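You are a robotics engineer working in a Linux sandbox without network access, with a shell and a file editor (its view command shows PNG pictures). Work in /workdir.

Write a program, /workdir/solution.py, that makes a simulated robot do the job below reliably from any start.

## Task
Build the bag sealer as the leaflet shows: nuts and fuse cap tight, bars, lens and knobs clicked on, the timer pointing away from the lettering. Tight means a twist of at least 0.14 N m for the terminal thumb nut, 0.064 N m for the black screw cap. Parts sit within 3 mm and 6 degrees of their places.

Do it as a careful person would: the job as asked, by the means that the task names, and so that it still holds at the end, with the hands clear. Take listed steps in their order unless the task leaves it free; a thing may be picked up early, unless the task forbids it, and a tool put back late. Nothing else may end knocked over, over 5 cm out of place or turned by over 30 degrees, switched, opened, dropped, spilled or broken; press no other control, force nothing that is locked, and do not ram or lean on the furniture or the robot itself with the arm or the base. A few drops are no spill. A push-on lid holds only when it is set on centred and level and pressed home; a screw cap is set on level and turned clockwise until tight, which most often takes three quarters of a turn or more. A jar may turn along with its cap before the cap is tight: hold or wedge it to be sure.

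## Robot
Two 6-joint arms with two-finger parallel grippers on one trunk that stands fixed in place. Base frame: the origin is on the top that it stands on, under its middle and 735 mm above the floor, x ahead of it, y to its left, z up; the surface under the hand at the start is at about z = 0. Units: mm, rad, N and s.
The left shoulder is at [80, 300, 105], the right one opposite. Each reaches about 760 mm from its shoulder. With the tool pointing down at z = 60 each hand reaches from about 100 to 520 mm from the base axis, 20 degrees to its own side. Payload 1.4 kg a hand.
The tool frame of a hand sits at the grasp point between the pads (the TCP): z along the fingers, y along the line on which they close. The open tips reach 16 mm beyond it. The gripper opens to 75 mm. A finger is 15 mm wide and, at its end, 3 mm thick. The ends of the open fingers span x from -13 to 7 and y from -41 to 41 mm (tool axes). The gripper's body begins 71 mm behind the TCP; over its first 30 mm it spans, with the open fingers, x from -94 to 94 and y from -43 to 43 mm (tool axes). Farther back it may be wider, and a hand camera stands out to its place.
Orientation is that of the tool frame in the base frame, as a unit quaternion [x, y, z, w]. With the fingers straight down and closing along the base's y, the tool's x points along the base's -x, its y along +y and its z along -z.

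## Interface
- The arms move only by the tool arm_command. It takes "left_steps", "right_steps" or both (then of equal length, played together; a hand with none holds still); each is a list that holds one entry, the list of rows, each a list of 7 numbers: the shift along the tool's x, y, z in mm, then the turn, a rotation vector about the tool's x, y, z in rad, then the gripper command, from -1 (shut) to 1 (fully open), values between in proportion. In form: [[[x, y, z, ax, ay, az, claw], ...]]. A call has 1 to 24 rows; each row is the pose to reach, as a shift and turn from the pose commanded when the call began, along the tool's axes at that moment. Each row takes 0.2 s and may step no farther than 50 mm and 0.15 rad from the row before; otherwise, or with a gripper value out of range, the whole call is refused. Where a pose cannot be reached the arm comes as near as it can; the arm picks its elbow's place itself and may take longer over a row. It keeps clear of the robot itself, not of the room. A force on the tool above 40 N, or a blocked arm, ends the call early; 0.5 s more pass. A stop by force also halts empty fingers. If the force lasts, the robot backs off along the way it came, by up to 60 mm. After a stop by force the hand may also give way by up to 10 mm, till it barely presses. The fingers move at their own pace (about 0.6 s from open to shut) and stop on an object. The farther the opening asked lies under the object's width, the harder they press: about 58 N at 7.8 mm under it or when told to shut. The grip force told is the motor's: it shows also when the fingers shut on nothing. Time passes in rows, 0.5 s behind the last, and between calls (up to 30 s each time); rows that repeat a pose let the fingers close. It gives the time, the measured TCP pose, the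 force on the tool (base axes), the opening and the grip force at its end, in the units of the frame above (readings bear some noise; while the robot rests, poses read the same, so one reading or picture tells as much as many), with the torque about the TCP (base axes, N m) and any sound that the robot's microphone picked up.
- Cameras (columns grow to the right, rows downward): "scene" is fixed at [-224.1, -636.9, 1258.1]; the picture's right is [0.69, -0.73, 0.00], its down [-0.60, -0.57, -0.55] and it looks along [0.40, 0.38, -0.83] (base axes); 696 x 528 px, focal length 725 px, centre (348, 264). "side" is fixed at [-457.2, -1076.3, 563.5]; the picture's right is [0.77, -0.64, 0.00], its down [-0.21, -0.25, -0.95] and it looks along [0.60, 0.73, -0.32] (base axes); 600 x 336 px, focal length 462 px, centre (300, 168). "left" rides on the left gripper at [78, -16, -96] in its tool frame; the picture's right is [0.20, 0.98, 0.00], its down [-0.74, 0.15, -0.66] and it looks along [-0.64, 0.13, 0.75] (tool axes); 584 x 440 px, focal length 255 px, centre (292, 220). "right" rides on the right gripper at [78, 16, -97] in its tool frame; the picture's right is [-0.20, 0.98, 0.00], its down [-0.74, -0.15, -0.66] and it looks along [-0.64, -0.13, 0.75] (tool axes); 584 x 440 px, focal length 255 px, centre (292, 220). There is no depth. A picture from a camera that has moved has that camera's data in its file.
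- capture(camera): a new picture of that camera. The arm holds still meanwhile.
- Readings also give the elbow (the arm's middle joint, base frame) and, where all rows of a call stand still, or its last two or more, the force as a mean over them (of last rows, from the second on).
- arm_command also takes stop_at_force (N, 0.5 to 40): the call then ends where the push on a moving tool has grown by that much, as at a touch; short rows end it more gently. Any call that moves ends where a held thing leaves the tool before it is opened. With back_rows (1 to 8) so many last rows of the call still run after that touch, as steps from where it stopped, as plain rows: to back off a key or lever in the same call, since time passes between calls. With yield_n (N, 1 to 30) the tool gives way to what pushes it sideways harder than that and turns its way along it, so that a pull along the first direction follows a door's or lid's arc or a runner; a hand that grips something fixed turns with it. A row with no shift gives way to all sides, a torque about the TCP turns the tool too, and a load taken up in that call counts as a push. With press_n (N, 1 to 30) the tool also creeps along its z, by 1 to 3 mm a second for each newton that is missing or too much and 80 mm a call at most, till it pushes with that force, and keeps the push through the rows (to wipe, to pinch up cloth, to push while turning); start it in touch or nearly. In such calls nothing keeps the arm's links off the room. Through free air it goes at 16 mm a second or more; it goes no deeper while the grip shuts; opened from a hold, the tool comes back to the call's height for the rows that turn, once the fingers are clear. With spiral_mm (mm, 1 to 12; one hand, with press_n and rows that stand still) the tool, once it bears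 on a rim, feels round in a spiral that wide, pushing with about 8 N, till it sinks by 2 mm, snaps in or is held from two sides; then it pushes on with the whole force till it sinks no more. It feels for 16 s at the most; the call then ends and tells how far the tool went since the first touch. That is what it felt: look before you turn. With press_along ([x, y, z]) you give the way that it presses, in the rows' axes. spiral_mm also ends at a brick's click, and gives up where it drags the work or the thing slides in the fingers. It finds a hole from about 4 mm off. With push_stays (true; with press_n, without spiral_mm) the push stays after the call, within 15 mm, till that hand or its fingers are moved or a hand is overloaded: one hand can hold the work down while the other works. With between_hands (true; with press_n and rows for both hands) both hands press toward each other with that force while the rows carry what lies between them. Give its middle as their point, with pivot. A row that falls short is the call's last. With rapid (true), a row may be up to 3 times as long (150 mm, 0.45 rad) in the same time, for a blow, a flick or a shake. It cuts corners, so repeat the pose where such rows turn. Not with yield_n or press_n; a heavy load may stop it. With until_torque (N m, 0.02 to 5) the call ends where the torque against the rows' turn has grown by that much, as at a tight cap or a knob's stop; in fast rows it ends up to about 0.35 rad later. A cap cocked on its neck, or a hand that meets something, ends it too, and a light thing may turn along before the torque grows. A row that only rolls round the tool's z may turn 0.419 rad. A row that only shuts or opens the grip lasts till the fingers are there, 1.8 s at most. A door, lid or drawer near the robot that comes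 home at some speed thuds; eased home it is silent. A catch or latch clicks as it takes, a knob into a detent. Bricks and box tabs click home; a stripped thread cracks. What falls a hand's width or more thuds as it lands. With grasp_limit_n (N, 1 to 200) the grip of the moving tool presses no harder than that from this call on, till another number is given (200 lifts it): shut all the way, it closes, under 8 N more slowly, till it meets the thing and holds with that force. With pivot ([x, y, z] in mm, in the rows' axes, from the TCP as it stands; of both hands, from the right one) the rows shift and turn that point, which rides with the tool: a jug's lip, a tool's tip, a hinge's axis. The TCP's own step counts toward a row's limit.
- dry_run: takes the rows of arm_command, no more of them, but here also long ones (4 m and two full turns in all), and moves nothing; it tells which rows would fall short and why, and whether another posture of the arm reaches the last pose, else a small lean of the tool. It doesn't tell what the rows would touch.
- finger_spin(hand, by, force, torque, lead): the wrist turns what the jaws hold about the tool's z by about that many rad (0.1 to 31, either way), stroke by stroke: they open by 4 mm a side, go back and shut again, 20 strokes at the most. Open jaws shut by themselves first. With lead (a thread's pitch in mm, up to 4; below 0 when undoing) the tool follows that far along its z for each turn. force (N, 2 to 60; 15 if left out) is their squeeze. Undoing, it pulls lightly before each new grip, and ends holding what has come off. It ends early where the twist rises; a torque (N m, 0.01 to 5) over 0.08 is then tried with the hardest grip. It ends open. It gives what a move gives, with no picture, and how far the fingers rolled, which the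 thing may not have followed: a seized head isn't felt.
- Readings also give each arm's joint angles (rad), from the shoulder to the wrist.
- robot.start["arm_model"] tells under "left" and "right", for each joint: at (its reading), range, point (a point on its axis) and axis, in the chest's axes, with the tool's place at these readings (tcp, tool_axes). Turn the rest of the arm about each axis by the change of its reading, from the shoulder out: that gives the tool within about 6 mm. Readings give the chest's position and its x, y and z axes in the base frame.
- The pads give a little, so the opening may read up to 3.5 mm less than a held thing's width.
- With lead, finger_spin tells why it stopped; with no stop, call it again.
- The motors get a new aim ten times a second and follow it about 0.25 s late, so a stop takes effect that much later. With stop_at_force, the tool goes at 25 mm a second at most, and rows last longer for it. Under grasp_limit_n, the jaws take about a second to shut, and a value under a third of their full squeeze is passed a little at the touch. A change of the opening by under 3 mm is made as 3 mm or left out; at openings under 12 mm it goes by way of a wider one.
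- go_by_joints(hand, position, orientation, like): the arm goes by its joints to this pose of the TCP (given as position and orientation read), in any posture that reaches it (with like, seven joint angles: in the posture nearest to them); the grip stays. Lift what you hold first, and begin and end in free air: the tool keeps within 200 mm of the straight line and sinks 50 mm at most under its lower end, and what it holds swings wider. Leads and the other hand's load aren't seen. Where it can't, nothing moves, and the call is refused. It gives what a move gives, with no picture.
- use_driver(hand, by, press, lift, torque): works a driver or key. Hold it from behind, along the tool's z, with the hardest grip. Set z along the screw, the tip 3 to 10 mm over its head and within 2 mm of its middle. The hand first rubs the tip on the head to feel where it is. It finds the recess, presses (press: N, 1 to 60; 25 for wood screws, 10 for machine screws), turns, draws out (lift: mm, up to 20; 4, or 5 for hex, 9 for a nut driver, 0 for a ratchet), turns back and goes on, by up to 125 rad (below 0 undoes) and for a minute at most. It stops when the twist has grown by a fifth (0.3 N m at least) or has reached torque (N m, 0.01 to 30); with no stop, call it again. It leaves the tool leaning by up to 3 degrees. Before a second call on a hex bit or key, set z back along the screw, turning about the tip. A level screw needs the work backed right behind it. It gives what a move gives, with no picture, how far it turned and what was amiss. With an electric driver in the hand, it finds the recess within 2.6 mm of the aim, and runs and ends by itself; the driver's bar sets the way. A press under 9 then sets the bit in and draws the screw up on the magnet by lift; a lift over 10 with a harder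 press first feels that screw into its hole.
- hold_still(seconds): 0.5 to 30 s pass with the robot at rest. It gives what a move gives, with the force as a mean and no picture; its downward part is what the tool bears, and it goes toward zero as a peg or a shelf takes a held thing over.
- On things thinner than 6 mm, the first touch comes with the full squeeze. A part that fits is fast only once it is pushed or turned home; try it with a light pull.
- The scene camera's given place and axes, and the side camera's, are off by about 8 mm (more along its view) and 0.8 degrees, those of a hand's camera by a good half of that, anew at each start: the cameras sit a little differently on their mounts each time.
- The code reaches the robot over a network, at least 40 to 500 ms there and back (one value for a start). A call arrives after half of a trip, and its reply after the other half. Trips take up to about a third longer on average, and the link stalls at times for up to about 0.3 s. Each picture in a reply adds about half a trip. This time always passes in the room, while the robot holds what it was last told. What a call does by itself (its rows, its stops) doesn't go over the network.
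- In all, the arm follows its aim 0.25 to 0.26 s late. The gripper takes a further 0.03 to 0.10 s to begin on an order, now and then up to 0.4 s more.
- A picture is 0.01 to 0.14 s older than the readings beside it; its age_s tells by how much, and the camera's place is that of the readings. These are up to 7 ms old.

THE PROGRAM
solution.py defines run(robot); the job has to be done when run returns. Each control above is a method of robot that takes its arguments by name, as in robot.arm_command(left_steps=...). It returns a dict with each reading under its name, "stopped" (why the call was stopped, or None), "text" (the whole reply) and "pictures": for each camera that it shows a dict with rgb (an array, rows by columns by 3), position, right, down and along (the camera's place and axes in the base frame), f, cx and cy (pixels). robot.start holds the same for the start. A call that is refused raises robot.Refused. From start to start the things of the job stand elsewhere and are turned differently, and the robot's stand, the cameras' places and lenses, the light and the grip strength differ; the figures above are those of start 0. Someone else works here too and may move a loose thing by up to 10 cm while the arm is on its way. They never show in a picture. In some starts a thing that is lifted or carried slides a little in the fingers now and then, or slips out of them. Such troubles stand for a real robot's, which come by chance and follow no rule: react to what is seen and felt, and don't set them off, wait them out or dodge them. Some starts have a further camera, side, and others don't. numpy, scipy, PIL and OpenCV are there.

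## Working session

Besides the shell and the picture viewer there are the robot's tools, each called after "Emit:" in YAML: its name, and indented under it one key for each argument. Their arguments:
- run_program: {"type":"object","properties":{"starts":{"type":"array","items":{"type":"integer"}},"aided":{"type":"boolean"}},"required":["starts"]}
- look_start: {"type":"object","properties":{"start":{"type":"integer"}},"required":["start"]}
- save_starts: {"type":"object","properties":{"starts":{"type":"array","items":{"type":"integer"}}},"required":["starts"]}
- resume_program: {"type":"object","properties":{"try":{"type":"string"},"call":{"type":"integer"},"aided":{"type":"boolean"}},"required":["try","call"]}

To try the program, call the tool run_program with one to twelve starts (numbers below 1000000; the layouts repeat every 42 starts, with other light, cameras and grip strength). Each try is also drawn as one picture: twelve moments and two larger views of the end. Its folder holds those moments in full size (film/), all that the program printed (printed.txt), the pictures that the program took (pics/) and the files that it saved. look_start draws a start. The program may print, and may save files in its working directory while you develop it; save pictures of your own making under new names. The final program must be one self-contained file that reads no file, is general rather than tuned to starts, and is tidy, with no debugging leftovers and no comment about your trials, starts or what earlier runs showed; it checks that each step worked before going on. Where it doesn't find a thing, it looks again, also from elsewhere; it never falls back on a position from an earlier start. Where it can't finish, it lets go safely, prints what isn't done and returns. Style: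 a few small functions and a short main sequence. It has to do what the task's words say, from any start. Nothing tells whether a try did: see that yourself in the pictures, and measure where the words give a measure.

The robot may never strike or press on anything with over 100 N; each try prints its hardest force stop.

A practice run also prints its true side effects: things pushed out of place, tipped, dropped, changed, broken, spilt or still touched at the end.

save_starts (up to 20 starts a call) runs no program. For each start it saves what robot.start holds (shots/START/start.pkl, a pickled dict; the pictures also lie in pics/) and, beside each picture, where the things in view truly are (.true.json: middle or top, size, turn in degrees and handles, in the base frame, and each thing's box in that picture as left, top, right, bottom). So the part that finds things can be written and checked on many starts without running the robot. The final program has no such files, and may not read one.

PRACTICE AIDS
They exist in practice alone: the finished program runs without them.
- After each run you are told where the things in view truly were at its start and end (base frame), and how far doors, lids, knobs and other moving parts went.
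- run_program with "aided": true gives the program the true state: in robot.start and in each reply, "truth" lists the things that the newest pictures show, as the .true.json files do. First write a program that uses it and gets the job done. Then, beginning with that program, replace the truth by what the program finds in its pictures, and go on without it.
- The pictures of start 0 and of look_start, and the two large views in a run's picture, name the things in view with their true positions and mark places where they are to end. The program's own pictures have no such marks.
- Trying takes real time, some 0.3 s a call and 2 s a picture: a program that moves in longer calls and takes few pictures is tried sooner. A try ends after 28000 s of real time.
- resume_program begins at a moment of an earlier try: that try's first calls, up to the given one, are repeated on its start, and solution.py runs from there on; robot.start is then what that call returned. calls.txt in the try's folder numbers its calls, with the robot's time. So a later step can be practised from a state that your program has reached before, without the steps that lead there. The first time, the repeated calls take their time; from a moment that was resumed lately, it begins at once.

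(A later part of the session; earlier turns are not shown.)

```bash
cd /workdir && wc src/*.py && cat src/j_move.py
```

```text
   152    785   6256 src/a_geom.py
    62    396   3251 src/b_kin.py
   205   1430  10319 src/c_see.py
    93    828   5612 src/d_models.py
    42    167   2806 src/e1.py
    10     32    582 src/e2.py
    27     79   1677 src/e3.py
    36     94   2233 src/e4.py
    23     67   1787 src/e5.py
    29     94   1590 src/e6.py
    15     51   1143 src/e7.py
    18     57   1049 src/e8.py
    12     44    765 src/e9.py
    15    116    791 src/e_cal.py
   209   1212  10795 src/f_arm.py
   270   2137  15873 src/g_plan.py
   149   1017   8688 src/h_cell.py
   265   1986  14827 src/i_find.py
   286   1665  13609 src/j_move.py
   101    346   3377 src/k_main.py
    25     80   1393 src/x_arm0.py
    56    172   3088 src/x_core.py
    53    221   3554 src/x_dev.py
    20     61    618 src/x_filter.py
    20     86   1439 src/x_log.py
    51    234   3720 src/x_truth.py
    94    562   5725 src/x_vis0.py
  2338  14019 126567 total


# ---------------------------------------------------------------- taking a part and laying it down

def clamped(part, grip, hold):
    """How a part that lies between the open fingers will sit once they have shut on it."""
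    rolls = part.round and abs(grip.tool[2, 1]) < 0.5
    axis, contact = hold[:3, :3] @ (Z if rolls else grip.tool[:3, 1]), place(hold, grip.contact)
    return pose(contact * [1, 0, 1], np.cross(axis, unit(axis * [1, 0, 1]) if rolls else Y)) @ pose(-contact) @ hold


def reach_for(cell, arm, part, grip):
    """Comes down round a part step by step, looking at it after each. False if it proves to lie the other way round."""
    known, views, lean = part.T, [], 0.5 if part.steady else 4
    arm.open(cell.ground(part).opening(known @ grip.tool, grip.width))
    top = cell.approach(arm, known @ grip.tool, 40)
    cov = doubt((3, 3, 2 * part.sharp), (lean, lean, 4 if part.round else 1.5), inv(known) @ pose(place(known, part.middle)))
    if part.round:
        cov[5] = cov[:, 5] = 0
    for height in [*range(top, 30, -25), 14, 0]:
        goal = arm.raised(part.T @ grip.tool, height)
        arm.creep(goal)
        if height < 30:
            arm.settle(arm.forward(goal), place(inv(grip.tool), part.ends(0) / 3 + grip.contact), 1.2)
        views.append(arm.look())
        found = fit(part.shape, known, cov, views, cell.scenery(part), (0.3, 0.1), 300)
        part.T = pointed(part, moved(known, found.steps[-1]), views[-1:], 30)
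        log('    see h%d'%height,np.array(found.supports)*100, twist(inv(known)@part.T)*DEG, 'miss', twist(inv(arm.tool)@part.T@grip.tool)*DEG)
        snap(views[-1],[(part.shape,part.T)],'p_'+part.name)
        if found.supports[-1] < 0.6 * part.sure:
            raise Trouble(f"the {part.name} is not where it was")
        if height == 14 and turn_round(part, views):
            arm.creep(arm.raised(arm.tool, 30))
            return False
    return True


def pick(cell, arm, part, grip):
    """Grips the part that lies between the fingers, lifts it and looks how it sits."""
    arm.hold = arm.taken = clamped(part, grip, inv(arm.tool) @ part.T)
    arm.grip, arm.source = grip, part.T
    if norm(place(arm.hold, grip.contact) - place(inv(grip.tool), grip.contact)) > 6:
        raise Trouble(f"the fingers did not get round the {part.name}")
    arm.shut(part.squeeze)
    log('  gap', arm.gap, 'width', grip.width, arm.reply[arm.side+'_grasp_force'])
    if not arm.holds:
        arm.open(grip.width + 10)
        raise Trouble(f"the fingers did not shut on the {part.name} alone")
    arm.load, part.T = part, None
    arm.creep(arm.raised(arm.tool, 25))
    cell.measure(arm, arm.look())


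def release(cell, arm):
    part, tool = arm.load, arm.tool
    part.T, part.steady, arm.load = arm.held, False, None
    arm.open(min(cell.ground(part).opening(tool, arm.grip.width), arm.grip.width + 12))
    arm.creep(arm.raised(tool @ at(0, 0, -8), 20))


def set_down(cell, arm, T):
    """Lays the held part down in about this pose, which may be a little aslant, and lets it go."""
    part, tool = arm.load, T @ inv(arm.hold)
    if np.isinf(effort(arm, tool[None], cell.ground(), arm.grip.width)):
        tool = T @ arm.grip.tool
    floor = place(landed(cell, part, T), part.points)[:, 2].min()
    top = cell.approach(arm, tool, 25)
    cell.measure(arm, arm.look())
    tool = at(0, 0, floor - place(tool @ arm.hold, part.points)[:, 2].min()) @ tool
    for height in (*range(top, 10, -20), 3, -2):
        arm.creep(arm.raised(tool, height), 3)
    release(cell, arm)
    part.T = landed(cell, part, part.T)


# ---------------------------------------------------------------- putting a part in its place

# where to try a part, in mm from its seat: along the camera's view, where a picture tells least, and across it
PECKS = np.array([(0, 0), (0.9, 0.4), (0, -0.4), (1.8, 0), (-0.9, 0), (0, 0.9), (0, -0.9), (-1.8, 0)])


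def heights(arm, seat):
    """How far the ends of the held part still are from a seat, along the way in."""
    return place(inv(seat) @ arm.held, arm.load.ends(0))[:, 2]


def way_in(arm, entry):
    """The turn, for each mm, of the one joint that moves the part's tip most nearly along its way in; and a frame with z along that move."""
    _, axes, points = arm.chain.links(arm.joints(entry @ inv(arm.hold)))
    moves = np.cross(axes, place(entry, arm.load.tip * Z) - points) @ entry[:3, :3]
    k = 1 if entry[2, 2] > 0.9 else abs(unit(moves)[:5, 2]).argmax()
    return np.eye(6)[k] / moves[k, 2], entry @ pose(turn=np.cross(Z, unit(moves[k] / moves[k, 2])))


def before(arm, entry, distance):
    """The joint angles that hold the part this far before its entry: the last 8 mm on the arc of one joint, the rest above."""
    q = arm.joints(entry @ inv(arm.hold)) + min(distance, 8) * way_in(arm, entry)[0]
    return arm.raised(arm.forward(q), max(distance - 8, 0))


def take_bearings(cell, arm):
    """Looks where the hand is, how the part sits in it, and how the thing stands that is to take the part."""
    view, base = cell.locate(arm), arm.load.base
    cell.measure(arm, view)
    if base is not cell.body:
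        others = cell.scenery(base) + [(arm.load.shape, arm.held)]
        base.T = fit(base.shape, base.T, doubt((0.5, 0.5, 0.3), (0.7, 1, 0.4)), [view], others, count=800).T
        log('    base',twist(inv(base.goal)@base.T)*DEG)


def line_up(cell, arm, spot, care):
    """Brings the part to 5 mm before a spot over its seat, till the picture shows it there; care weighs the miss in x and y."""
    part = arm.load
    for _ in range(5):
        take_bearings(cell, arm)
        entry = part.goal @ pose(spot)
        goal, points = arm.forward(before(arm, entry, 5)), place(arm.hold, part.ends(part.tip))
        frame = way_in(arm, entry)[1][:3, :3] * [*care, 1]
        miss = (place(goal, points) - place(arm.tool, points)) @ frame
        log('  miss', miss.ravel(), 'tilt %.1f'%angle(goal[:3,2],arm.tool[:3,2]), 't', arm.reply['t'])
        if norm(miss[:, :2], axis=1).max() < 0.55 and abs(miss[:, 2]).max() < 2.8:
            return
        arm.settle(goal, points, 0.4, frame)


def enter(arm, entry):
    """Moves the part 3 mm past an entry by one joint alone, so that friction keeps the other joints where they are."""
    rate, length = -way_in(arm, entry)[0], heights(arm, entry).mean() + 3
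    aim, q = arm.chain.solve(np.array([arm.aim, arm.read]))[0]
    steps = np.outer(np.minimum(np.arange(2, max(length, 0) + 4, 2), length), rate)
    arm.play(np.where(rate != 0, q + arm.lead(q, np.sign(rate)) + steps, aim))


def wiggle(arm, way):
    """Pushes lightly and rocks the wrist round, to free a part that has caught."""
    push, around = arm.strain(4 * way), np.arange(16) * np.pi / 4
    rocking = np.outer(np.cos(around), [0, 0, 0, 1, 0, 0]) + np.outer(np.sin(around), [0, 0, 0, 0, 1, 1])
    arm.bear(np.vstack([push + rocking * (arm.lead(arm.q, np.ones(6)) + 0.008), push, push]))


def slide_in(arm, seat):
    """Feeds the part toward its seat, to its stop or till it will go no farther."""
    part, wiggles = arm.load, 0 if arm.load.hinged else 2
    while (left := heights(arm, seat).mean() - part.stop) > 0.8:
        step = min(left + 2, 6)
        arm.creep(arm.joints(seat @ at(0, 0, part.stop + left - step) @ inv(arm.hold)), 2.5)
        state(arm,seat,'  slid')
        if left - (heights(arm, seat).mean() - part.stop) < 0.3 * step:
            if left < 2.5 or not wiggles:
                return
            wiggles -= 1
            wiggle(arm, -seat[:3, 2])
            state(arm,seat,'  wiggled')


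def insert(cell, arm):
    """Brings the held part before its seat, slides it in and pushes it home; where it catches, draws back and aims anew."""
    part, entry = arm.load, arm.load.goal @ at(0, 0, arm.load.depth)
    top = cell.approach(arm, arm.forward(before(arm, entry, 8)), 20)
    take_bearings(cell, arm)
    for distance in (*range(top + 8, 15, -20), 6):
        arm.creep(before(arm, entry, distance))
    away = unit(-(inv(arm.hold) @ arm.mount)[:3, 3] * [1, 1, 0])
    for offset in PECKS @ [away, np.cross(Z, away)]:
        line_up(cell, arm, offset + part.depth * Z, (0.3 if part.hinged else 1, 1))
        seat, arm.sounds = part.goal @ pose(offset), ""
        state(arm,seat,'  lined')
        enter(arm, seat @ at(0, 0, part.depth))
        state(arm,seat,'  entered')
        slide_in(arm, seat)
        take_bearings(cell, arm)
        state(arm,part.goal,'  looked')
        truth_log(cell,arm,part)
        if arm.clicked or heights(arm, part.goal).max() < part.stop + 2.6:
            if bed(cell, arm) if part.hinged else push_home(arm):
                return
        draw_out(arm)
        if angle(arm.hold[:3, 2], arm.grip.tool[2, :3]) > 8:
            break
    raise Trouble(f"the {part.name} does not go in")


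def bed(cell, arm):
    """Lowers the lever's hub into the middle of its saddle, to which it does not slide by itself. True if it lies there."""
    part = arm.load
    for _ in range(3):
        arm.creep(before(arm, part.goal, 7))
        line_up(cell, arm, Z, (1, 0.3))
        state(arm,part.goal,'  over bed')
        enter(arm, part.goal @ pose(Z))
        take_bearings(cell, arm)
        state(arm,part.goal,'  bedded')
        truth_log(cell,arm,part)
        if abs((inv(part.goal) @ arm.held)[0, 3]) < 1.5 and heights(arm, part.goal).mean() < 2.6:
            return True
    return False


def draw_out(arm):
    """Takes the held part back along its way in, to before its entry."""
    part = arm.load
    for height in np.r_[heights(arm, part.goal).mean() + 12:part.depth:12, part.depth + 7]:
        arm.creep(arm.joints(part.goal @ at(0, 0, height) @ inv(arm.hold)))


def push_home(arm):
    """Pushes the part harder and harder, till it clicks or with the most that it needs. False if a click is missing."""
    way, pushed = -arm.held[:3, 2], False
    with contextlib.suppress(Trouble):
        for force in itertools.takewhile(lambda _: not arm.clicked, range(10, arm.load.push + 1, 4)):
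            strain, pushed = arm.strain(force * way), True
            arm.bear(np.array([(arm.lag + strain) / 2, strain, strain, strain]))
            state(arm,arm.load.goal,'  push %d'%force)
    for share in (0.5, 0, 0) * pushed:
        arm.bear(np.array([share * arm.lag] * 2))
    state(arm,arm.load.goal,'  relaxed')
    return arm.clicked or not arm.load.clicks


def inspect(cell, arm, part, height):
    """Looks where a part lies that has been let go and should be this high over its seat."""
    view, frame = cell.locate(arm), pose(part.middle)
    exact, loose = (fit(part.shape, T, doubt(mm, degrees, frame), [view], cell.scenery(part), count=500)
                    for T, mm, degrees in ((part.goal @ at(0, 0, height), (0.7, 0.7, 0.4), 1), (part.T, (2.5, 2.5, 2), 3)))
    part.T = loose.T if loose.support > exact.support + 0.06 else exact.T
    log('  inspect %.2f %.2f'%(exact.support,loose.support),twist(inv(part.goal)@exact.T)*DEG,twist(inv(part.goal)@loose.T)*DEG)
    snap(view,[(part.shape,part.T)],'r_'+part.name)
    truth_log(cell,arm,part)
    if max(exact.support, loose.support) < 0.6 * part.sure:
        raise Trouble(f"the {part.name} is not where it was let go")


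def in_place(part, height):
    """Whether a part is seen to lie at its seat, or no more than this high over it."""
    ends = part.ends(part.middle[2])
    for T in inv(part.goal) @ part.T @ part.symmetries:
        miss = place(T, ends) - ends
        if T[2, 2] > 0.99 and norm(miss[:, :2], axis=1).max() < 2.4 and miss[:, 2].mean() < height + 2.4:
            return True
    return False


# ---------------------------------------------------------------- screwing

IDLE_TWIST = 0.11  # N m that the joints' friction may add to the reading


def stroke(arm, part, path):
    """Grips the part, turns it along a path and opens. True if it resists with more twist than it needs, or the grip slips on it."""
    arm.shut(part.squeeze)
    if not arm.holds:
        raise Trouble(f"the fingers did not shut on the {part.name} alone")
    try:
        arm.trace(path + arm.strain(-2 * Z))
        tight = arm.reply[arm.side + "_wrist_torque"][2] > part.twist + IDLE_TWIST
    except Trouble as trouble:
        if "left the tool" not in str(trouble):
            raise
        tight = True
    r=arm.reply; log('  stroke',tight,'gap',arm.gap,r[arm.side+'_grasp_force'],'torque',r[arm.side+'_wrist_torque'],'F',r[arm.side+'_wrist_force'],'lag',arm.lag*1000,'t',r['t'])
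    arm.open(arm.grip.width + 12)
    return tight


def tighten(cell, part):
    """Turns a nut or cap clockwise, stroke by stroke, down its thread and on till it has three times been felt to be tight."""
    arm, grip, tools = best_stroke(cell, part)
    log('stroke',arm.side,len(tools)*7.5,'lean %.0f'%angle(tools[0,:3,2],-Z))
    arm.open(grip.width + 12)
    top = cell.approach(arm, tools[0], 25)
    cell.locate(arm)
    for height in (*range(top, 10, -20), 0):
        arm.creep(arm.raised(tools[0], height))
    cell.locate(arm)
    path, tight, arm.grip = arm.solve(tools)[0], 0, grip
    for _ in range(11 * 48 // len(tools)):
        arm.settle(tools[0], place(inv(grip.tool), [grip.contact]), 1.5)
        part.thread -= (len(tools) - 1) / 48
        tight += stroke(arm, part, path) and part.thread < 0
        if tight == 3:
            break
        arm.trace(path[abs(path - arm.q).max(1).argmin() + 1::-1])
    arm.creep(arm.raised(arm.tool, 25))
    inspect(cell, arm, part, 0)
    if tight < 3 or not in_place(part, 0):
        raise Trouble(f"the {part.name} does not come tight")
```

```bash
cd /workdir && cat src/k_main.py && cat src/f_arm.py
```

```text
# ---------------------------------------------------------------- the job

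def look_round(cell):
    """Finds the furniture and all parts that are not yet mounted."""
    cell.survey()
    find_furniture(cell)
    for part in cell.parts:
        if part.done:
            part.T = part.goal
        elif part.name == "fuse" and part.T is None:
            part.T = cell.trays[1].T @ SOCKET @ at(0, 0, 6)
    seek(cell, [part for part in cell.parts if not part.done], cell.views)
    cell.known = True
    dev_report(cell)


def let_go(cell):
    """Puts back what a hand still holds, and lifts both hands."""
    for arm in cell.arms:
        with contextlib.suppress(Trouble):
            if arm.load and norm((arm.held - arm.load.goal)[:3, 3]) < arm.load.depth + 4:
                draw_out(arm)
        with contextlib.suppress(Trouble):
            if arm.load and arm.holds:
                set_down(cell, arm, arm.source)
        with contextlib.suppress(Trouble):
            if arm.claw < -0.99:
                if arm.load:
                    arm.load.T, arm.load = cell.ground().drop(arm.load, arm.held), None
                arm.open(arm.gap + 12)
            arm.creep(arm.raised(arm.tool, 30))


def move(cell, part):
    """One move of a part: into its place, or to where it can be gripped better."""
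    try:
        arm, grip, part.T, goal, final = checked_plan(cell, part)
        part.shun(arm, grip)
        if not reach_for(cell, arm, part, grip):
            return
    except Trouble:
        part.forget()
        raise
    pick(cell, arm, part, grip)
    if not final:
        set_down(cell, arm, goal)
        truth_log(cell,arm,part)
        return
    part.seat = inv(part.base.T) @ goal
    insert(cell, arm)
    part.done = part.clicks
    release(cell, arm)
    truth_log(cell,arm,part)
    if not part.clicks:
        inspect(cell, arm, part, part.loose)


def advance(cell, part):
    """Takes a part one step nearer to being mounted."""
    if part.T is None:
        raise Trouble(f"the {part.name} is not to be seen")
    if part.clicks or not in_place(part, part.loose):
        return move(cell, part)
    if part.twist:
        tighten(cell, part)
    part.done = True


def mount(cell, part):
    """Gets one part into its place and fast; after any trouble, looks round anew and goes on from what is there."""
    for _ in range(16):
        try:
            if not cell.known or part.T is None:
                look_round(cell)
            advance(cell, part)
        except Trouble as trouble:
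            log('TROUBLE',trouble)
            let_go(cell)
            cell.known = False
        if part.done:
            part.T = part.goal
            return
    raise Trouble(f"the {part.name} could not be mounted")


def run(robot):
    watch(robot)
    cell = Cell(robot)
    try:
        for part in cell.parts:
            log('==',part.name,'t',max(a.reply['t'] for a in cell.arms),'cpu %.0f'%time.process_time())
            mount(cell, part)
    except (Trouble, robot.Refused) as trouble:
        print(f"Stopped, as {trouble}. Not done:", ", ".join(part.name for part in cell.parts if not part.done))
        let_go(cell)
    for arm in cell.arms:
        with contextlib.suppress(Trouble):
            cell.travel(arm, posture(arm, *PARKED))
    log('end t',max(a.reply['t'] for a in cell.arms),'cpu',time.process_time())


# ---------------------------------------------------------------- one arm

# by how many mrad each motor trails: on its own, and more for each 300 mm at which its joint bears the wrist
FRICTION = np.array([[7.5, -3.85, 2, 8.4, 13, 13], [0, 21.1, 15.2, 34, 0, 0]])
SAG = np.array([[0, 1, -2.5, 0, 0, 0], [0, -3.5, 0, 0, 0, 0]])
STIFFNESS = np.array([80, 80, 80, 10, 10, 10]) * 1000
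UP = np.array([0, -1.0, 0, 0, 0, 0])


class Trouble(Exception):
    """A step did not work."""


class Arm:
    """An arm and its camera. Poses are true ones, except for read and aim, which are those of the motors."""

    def __init__(self, robot, side):
        self.robot, self.side, self.flaws = robot, side, FLAW_MEAN
        self.chain = Chain(robot.start["arm_model"][side], np.array(robot.start["chest position"]))
        self.claw, self.extra, self.sounds, self.refused = 1.0, np.zeros((2, 2, 6)), "", []
        self.note(robot.start)
        self.aim = self.read
        self.given = self.mount = inv(self.read) @ camera_pose(robot.start["pictures"][side])
        self.gain, self.offset = np.ones(3), np.eye(4)
        self.other = self.load = self.grip = self.source = self.hold = self.taken = None

    def note(self, reply):
        side = self.side
        self.q = np.array(reply[side + "_joint angles"])[JOINTS]
        self.read = pose(reply[side + "_position"], Rotation.from_quat(reply[side + "_orientation"]).as_rotvec())
        self.gap, self.reply = reply[side + "_finger_gap"], reply
        self.sounds += str(reply.get("heard", ""))
        heard(self)

    def flaw(self, q):
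        return moved(np.eye(4), flaw_slopes(self.chain, q) @ self.flaws)

    @property
    def lag(self):
        return np.linalg.lstsq(self.chain.jacobian(self.q), twist(inv(self.read) @ self.aim), rcond=None)[0]

    @property
    def geared(self):
        """The reading, less the play of the gears toward the side that each motor pulls to."""
        return moved(self.read, -self.chain.jacobian(self.q) @ (PLAY * np.tanh(self.lag / 0.004)))

    @property
    def tool(self):
        return self.offset @ self.geared @ self.flaw(self.q)

    @property
    def held(self):
        return self.tool @ self.hold

    @property
    def holds(self):
        return abs(self.gap - self.grip.width + 1) < 2.8

    @property
    def clicked(self):
        return "snap" in self.sounds or "click" in self.sounds

    def solve(self, poses):
        """The joint readings that truly bring the tool to these poses, and the room that the joints have left."""
        q, room = self.chain.solve(poses)
        for _ in range(2):
            q, room = self.chain.solve(inv(self.offset) @ poses @ inv(self.flaw(q)))
        return q, room

    def joints(self, tool):
        return self.solve(tool)[0][0]

    def forward(self, q):
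        return self.offset @ self.chain.forward(q) @ self.flaw(q)

    def lead(self, q, way):
        """How far ahead the motors must aim for the joints to move this way against their friction."""
        _, axes, points = self.chain.links(q)
        lever = abs((np.cross(Z, points[..., 4:5, :] - points) * axes).sum(-1)) / 300
        return (way * np.maximum(FRICTION[0] + FRICTION[1] * lever, 7.5) + abs(way) * (SAG[0] + SAG[1] * lever)) / 1000

    def send(self, aims, **options):
        """Plays the aims as rows."""
        for first in range(0, len(aims), 24):
            rows = [[*map(float, twist(inv(self.aim) @ aim)), self.claw] for aim in aims[first:first + 24]]
            self.note(self.robot.arm_command(**{self.side + "_steps": [rows]}, **options))
            self.aim = aims[first:first + 24][-1]
            if self.reply["stopped"] or "out of reach" in self.reply["text"]:
                short, self.aim, why = twist(inv(self.read) @ self.aim), self.read, self.reply["stopped"]
                self.anchor()
                if why or norm(short[:3]) > 25 or norm(short[3:]) > 0.2:
                    raise Trouble(f"the {self.side} arm was stopped: {why or 'out of reach'}")

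    def reaches(self, tool, gap):
        """Asks the robot whether the hand can come to a pose, and a little nearer to the arms' feet, without meeting it."""
        spare = at(*4 * unit((self.chain.points[0] * [1, np.sign(self.chain.points[0, 1] * tool[1, 3]), 0] - tool[:3, 3])))
        path = [*np.linspace(self.q, self.raised(tool, 40), 8)[1:], self.joints(tool), self.joints(spare @ tool)]
        rows = [[*map(float, twist(inv(self.aim) @ T)), min(1.0, 2 * gap / 75 - 1)] for T in self.chain.forward(np.array(path))]
        text = self.robot.dry_run(**{self.side + "_steps": [rows]})["text"]
        if f"{len(rows)} (" in text:
            self.refused.append(tool)
            log('    refused',text[:110])
        return f"{len(rows)} (" not in text

    def play(self, path, **options):
        """Aims at these joint angles in turn, with rows put in between where a step is too long for one."""
        rows = [self.chain.solve(self.aim)[0][0]]
        for goal in path:
            step = twist(inv(self.chain.forward(rows[-1])) @ self.chain.forward(goal))
            rows += list(np.linspace(rows[-1], goal, int(max(norm(step[:3]) / 40, norm(step[3:]) / 0.145)) + 2)[1:])
        self.send(self.chain.forward(np.array(rows[1:])), **options)

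    def follow(self, path, pace=30.0):
        """Goes through the joint angles of a path, easing in and out, at pace mm a row at most."""
        for goal in path:
            start = self.chain.solve(self.aim)[0][0]
            between = self.chain.forward(np.linspace(start, goal, 21))
            steps = np.array([twist(inv(a) @ b) for a, b in zip(between, between[1:])])
            rows = int(25 * max(norm(steps[:, :3], axis=1).max() / pace, norm(steps[:, 3:], axis=1).max() / 0.14)) + 1
            share = np.arange(1, rows + 1) / rows
            share -= 0.22 * np.sin(2 * np.pi * share) / (2 * np.pi)
            self.play(start + np.outer(share, goal - start))

    def trace(self, path):
        """Runs through joint angles that lie close together, leading each joint past its friction."""
        self.play(path + self.lead(path, np.tanh(np.gradient(path, axis=0) / 0.003)))

    def open(self, gap):
        self.claw = min(1.0, 2 * gap / 75 - 1)
        self.send([self.aim])

    def shut(self, force):
        self.claw = -1.0
        self.send([self.aim], grasp_limit_n=force)

    def raised(self, tool, height):
        """The joint angles that lift a pose: straight up where the arm can, else by the shoulder."""
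        q, room = self.solve(np.array([at(0, 0, height) @ tool, tool]))
        return q[0] if room[0] > 0.06 else self.swung(tool, height)

    def swung(self, tool, height):
        return self.joints(tool) + UP * height / norm(tool[:2, 3] - self.chain.points[0, :2])

    def creep(self, goal, pace=5.0):
        """Goes a short way to these joint angles, leading each joint past its friction."""
        change = goal - self.chain.solve(self.geared)[0][0]
        change *= abs(change) > 0.002
        rows = int(max(norm(self.chain.jacobian(self.q)[:3] @ change) / pace, abs(change).max() / 0.05)) + 1
        start = self.chain.solve(self.read)[0][0]
        ramp = start + np.outer(np.r_[1:rows + 1, rows] / rows, change)
        self.play(np.vstack([ramp + self.lead(ramp, np.sign(change)), start + change]))
        crept(self,start,change)

    def strain(self, force, torque=(0, 0, 0)):
        """How far beyond their places the motors must aim for the fingertips to exert a force and a torque."""
        force, torque = np.array([force, torque]) @ self.tool[:3, :3]
        return self.chain.jacobian(self.q).T @ np.r_[force, torque + np.cross(8 * Z, force)] / STIFFNESS

    def bear(self, strains):
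        self.play(self.chain.solve(self.read)[0] + strains)

    def anchor(self):
        """Makes sure that the motors aim where they are thought to, which a stop or a press leaves in doubt."""
        with contextlib.suppress(self.robot.Refused):
            self.note(self.robot.go_by_joints(hand=self.side, position=self.aim[:3, 3].tolist(),
                                              orientation=Rotation.from_matrix(self.aim[:3, :3]).as_quat().tolist()))

    def settle(self, goal, points, tolerance, frame=np.eye(4)):
        """Brings points that ride with the tool to where they are at the goal: roughly, then with the wrist across the frame's z."""
        self.extra[0] = 0
        for _ in range(10):
            tool, J = self.tool, self.chain.jacobian(self.q)
            miss, error = (place(goal, points) - place(tool, points)) @ frame[:3, :3], twist(inv(tool) @ goal)
            across = norm(miss[:, :2], axis=1).max()
            if across > 3.5 or abs(miss[:, 2]).max() > 2.2 or norm(error[3:]) > 0.035:
                change = np.linalg.lstsq(J, error, rcond=None)[0]
                self.nudge(change * (abs(change) > 0.003))
            elif across > tolerance:
                moves = (J[:3, 3:].T[:, None] + np.cross(J[3:, 3:].T[:, None], points)) @ tool[:3, :3].T @ frame[:3, :2]
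                change = np.linalg.lstsq(np.vstack([moves.reshape(3, -1).T, np.diag([10, 10, 20])]),
                                         np.r_[miss[:, :2].ravel(), 0, 0, 0], rcond=None)[0]
                self.nudge(np.r_[0, 0, 0, change * (abs(change) > 0.0008)])
            else:
                break
        log('    settled',_,'%.1f'%across,miss[:,2],'extra',(self.extra*1000).reshape(4,6).round().astype(int).tolist() if _>7 else '')

    def nudge(self, change):
        """Turns the joints a little: by leading them past their friction, or for the least steps by a short kick."""
        J, before, way, lag = self.chain.jacobian(self.q), self.geared, np.sign(change), self.lag
        small = abs(change) < 0.006
        kind = small.astype(int), (change > 0).astype(int), range(6)
        lead = self.lead(self.q, way) * (1 + small) + way * self.extra[kind]
        rest = np.where((change == 0) & (abs(lag) < 0.005), lag, change)
        self.bear(np.array([rest + lead + 1.5 * small * change, *[rest + ~small * lead] * 2, rest, rest]))
        short = way * (change - np.linalg.lstsq(J, twist(inv(before) @ self.geared), rcond=None)[0])
        self.extra[kind] += np.clip(np.where(small, 1.2, 0.5) * short, -0.004, 0.004)

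    def look(self):
        picture = self.robot.capture(camera=self.side)["pictures"][self.side]
        view = View(picture, self.gain, self.tool @ self.mount, [(fingers(self.gap, 0.7), inv(self.mount))])
        view.arm, view.read, view.slopes = self, self.geared, flaw_slopes(self.chain, self.q)
        return view


def camera_pose(picture):
    axes = np.transpose([picture[name] for name in ("right", "down", "along")])
    return pose(picture["position"], Rotation.from_matrix(axes).as_rotvec())
```

```bash
cd /workdir && grep -n -i "pop" runs/0*/log.txt | head -20; cat src/x_log.py; cat src/d_models.py
```

```text
runs/025_start4/log.txt:534:      >> heard: pop ['heard']
import pickle,time,re,traceback
LOG=open('log.txt','w')
np.set_printoptions(suppress=True,linewidth=200,precision=1)
def log(*a): print(*a,file=LOG,flush=True)
DEG=np.r_[1,1,1,57.3,57.3,57.3]
SNAPS=[0]
def snap(view,items,name):
    SNAPS[0]+=1
    pickle.dump(dict(rgb=cv2.imencode('.jpg',np.clip(view.rgb,0,255).astype(np.uint8)[...,::-1],[1,95])[1],T=view.T,items=[([k for k,s in SHAPES.items() if s is sh] or ['body'])[0:1]+[T] for sh,T in items],gap=view.arm.gap,mount=view.arm.mount),open('s%03d_%s.pkl'%(SNAPS[0],name),'wb'))
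def sound(arm):
    return ' | '.join(l for l in arm.reply['text'].split('\n') if l and not re.match(r'(t:|stops so far|left_|right_|chest|(left|right) joints allow)',l))
def heard(arm):
    if sound(arm) and arm.reply['t']>0: log('      >>',sound(arm)[:200],[k for k in arm.reply if not re.match(r'(t$|left|right|chest|stopped|text|pictures|truth)',k)])
def state(arm,seat,tag):
    D=inv(seat)@arm.held
    log(tag,D[:3,3],'tilt %.1f'%angle(D[:3,2],Z),'' if len(arm.load.symmetries)>2 else 'yaw %.1f'%np.degrees(np.arctan2(D[1,0],D[0,0])),'F',np.array(arm.reply[arm.side+'_wrist_force'])@seat[:3,:3],'gap',arm.gap)
def truth_log(cell,arm,part): pass
CREEP=open('creep.txt','w')
def crept(arm,start,change):
    print(arm.side,arm.load.name if arm.load else '-',*('%.4f'%v for v in np.r_[start,change,arm.chain.solve(arm.read)[0][0]-start-change,arm.lead(start+change,np.ones(6))]),file=CREEP,flush=True)


# ---------------------------------------------------------------- the gripper and the things of the job

def fingers(gap, grow=0.0):
    """Two wedges, from sections: z, back x, offset of the pad, thickness."""
    sections = [(15.8 + grow, -4.5, 0, 2.6), (10.5, -9.7, 0, 3.9), (-8.5, -25.4, 0.65, 5.9), (-53, -68, 4.9, 20.1), (-61.5, -76, 5.15, 20.2)]
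    shape = Shape([Solid([(x, side * (gap / 2 + y), z) for z, back, pad, thick in sections[k:k + 2]
                          for x, y in ((6 + grow, pad - grow), (6 + grow, pad + thick + grow),
                                       (back - grow, 0.77 * pad - grow), (back - grow, pad + 0.7 * thick + grow))], BLACK)
                   for side in (-1, 1) for k in range(4)])
    z = shape.points[shape.ends, 2]
    shape.crease &= (abs(z[:, 0] - z[:, 1]) > 1) | (z.max(1) < -61)
    return shape


DECK = 62.0
SEAL, HINGE = at(68, 12, DECK), at(-150, 12, DECK + 30)
SPRING_PEG, HOLDER, LAMP, DIAL = at(-48, 12, DECK), at(-40, -37, DECK), at(12, -40, DECK), at(-98, -33, DECK)
SOCKET = at(-65, -80)


def body_shape():
    """The sealer's body: x runs from the hinge to the seal, and the lettering faces -y."""
    solids = [box((-175, 175), (-54.85, 54.85), (3.1, DECK), TEAL, 4.1),
              lathe([(4.7, 0), (4.7, 14.2), (3.6, 17.7)], STEEL, SPRING_PEG),
              rod(10.9, 0, 5.2, BLACK, HOLDER), rod(7, 5.2, 19.2, BLACK, HOLDER),
              lathe([(4.4, 0), (4.4, 6), (3, 8.8)], CREAM, LAMP),
              rod(6, 0, 1.8, STEEL, DIAL), lathe([(2.85, 1.8), (2.85, 10.2), (2, 12.6)], STEEL, DIAL, 12)]
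    for k in range(8):
        half = 1.0 if k else 1.6
        solids.append(box((16.1, 20.8), (-half, half), (0, 0.3), WHITE, frame=DIAL @ turn(Z, 90 - k * 270 / 7)))
    cheek = [(13.7 * np.cos(a), 13.7 * np.sin(a)) for a in np.linspace(0, np.pi, 11)] + [(-13.7, -30), (13.7, -30)]
    saddle = [(0, -30), (0, -17.1), (9.8, -7.1), (16.9, -7.1), (16.9, -30)]
    for half in (np.eye(4), turn(Z, 180)):
        seal, hinge = SEAL @ half, HINGE @ half
        solids += [box((-50, 50), (16.1, 26.5), (0, 1.4), STEEL, frame=seal),
                   box((65.55, 68.45), (-10.3, 10.3), (0, 6.4), STEEL, frame=seal),
                   rod(6.9, 0, 15.7, BRASS, seal @ at(82)), rod(2.3, 15.7, 32.2, BRASS, seal @ at(82)),
                   Solid(place(hinge, [(x, y, z) for x, z in cheek for y in (13.75, 19.55)]), TEAL),
                   Solid(place(hinge, [(x, y, z) for x, z in saddle for y in (-13.6, 13.6)]), TEAL)]
        for side in (-1, 1):
            solids += [box((55.8, 65.55), (7.75 * side, 10.3 * side), (0, 6.4), STEEL, frame=seal),
                       lathe([(2.05, 1.4), (2.05, 9.3), (1.2, 11.2)], STEEL, seal @ at(36 * side, 18.8), 12)]
    return Shape(solids)


def tray_outline(colour):
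    """Only the outline of a tray, since its rim shows several lines close together."""
    shape = Shape([box((-105, 105), (-120, 120), (0, 10.3), colour, 1.2)])
    shape.crease[:] = False
    return shape


def tray_shape(colour):
    solids = [box((-104, 104), (-119, 119), (1, 6), colour)]
    for k in (-1, 1):
        solids += [box((-105, 105), (116 * k, 120 * k), (0, 10.3), colour), box((101 * k, 105 * k), (-120, 120), (0, 10.3), colour)]
    if colour == BLUE:
        solids += [box((x - 3, x + 3), (17, 47), (6, 15), BLUE) for x in (-50, 50)]
        solids += [rod(radius, 6, top, BLUE, at(x, -75)) for x, radius, top in ((-60, 1.7, 11), (0, 1.7, 11), (60, 4, 18))]
    else:
        solids += [box((50, 70), (y - 2, y + 2), (6, 15), GREY) for y in (-9, 16)] + [rod(8, 6, 14, GREY, SOCKET)]
    return Shape(solids)


def hole(radius, z, colour, frame=np.eye(4)):
    """The mouth of a hole, as a flat spot on a face."""
    return lathe([(radius, z - 0.15), (radius, z + 0.15)], colour, frame, 14)


LEAFLET = Shape([box((0, 1.5), (-212, 212), (1, 300), WHITE, frame=turn(Y, 27.5))])
REST = Shape([box((15, 215), (-25, 25), (-26, -7), TAN)])
SIDES, ACROSS = (-1, 1), turn(X, 90)
SHAPES = {name: Shape(solids) for name, solids in {
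    "insulator": [box((-64.9, 64.9), (-6.9, 6.9), (0.2, 15.9), WHITE)],
    "strip": [box((-75, 75), (-3.05, 3.05), (0.5, 1.1), STEEL), *(rod(7.7, 0.2, 3.6, COPPER, at(82 * k)) for k in SIDES),
              *(hole(3.65, 3.6, STEEL, at(82 * k)) for k in SIDES)],
    "nut": [rod(6, 0, 4.5, BRASS), rod(10.35, 4.5, 14, BRASS), hole(3.5, 14, BRASS)],
    "cover": [box((-54.1, 54.1), (-9.55, 9.55), (0.7, 19.6), TAN),
              *(box((-54.1, 54.1), (9.55 * k, 15.2 * k), (0.3, 0.9), TAN) for k in SIDES)],
    "bar": [box((-50, 50), (-7.8, 7.8), (0, 8), STEEL), box((-12.7, 12.7), (-4.7, 4.7), (6.5, 30), BLACK, 1.5),
            *(hole(3, z, STEEL, at(36 * k)) for k in SIDES for z in (0, 8))],
    "spring": [rod(8.4, 0.5, 40.5, STEEL)],
    "fuse": [rod(2.9, 0, 6, STEEL), rod(2.85, 6, 26, CREAM), rod(2.9, 26, 32, STEEL)],
    "timer": [lathe([(13.85, 0), (13.85, 16.4), (12.45, 18)], CREAM), hole(4, 0, CREAM)],
    "lens": [lathe([(7.75, 0), (7.75, 10), (7.3, 12.5), (5.4, 15), (2, 16.4)], ORANGE), hole(5, 0, ORANGE)],
    "cap": [lathe([(11.55, 0.1), (11.55, 26.2), (10.75, 29.8)], BLACK)],
    "lever": [box((5, 289.8), (-12.7, 12.7), (-5.9, 10.5), TEAL, 1.2), rod(12.1, -12.6, 12.6, TEAL, ACROSS),
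              box((-39, -9), (-12.65, 12.65), (-2.2, 16.5), STEEL, 1.2),
              lathe([(4.8, 10.5), (4.8, 19.6), (4, 22.5)], STEEL, at(262), 12)],
    "pin": [rod(8.7, 0, 17.9, RED), lathe([(2.7, 0), (2.7, -43.5), (1.4, -45.9)], STEEL, sides=12)],
    "knob": [rod(9, 0, 17, BLACK), lathe([(14, 17), (19.45, 21.3), (19.45, 29.8), (17.05, 34)], BLACK)]}.items()}
```

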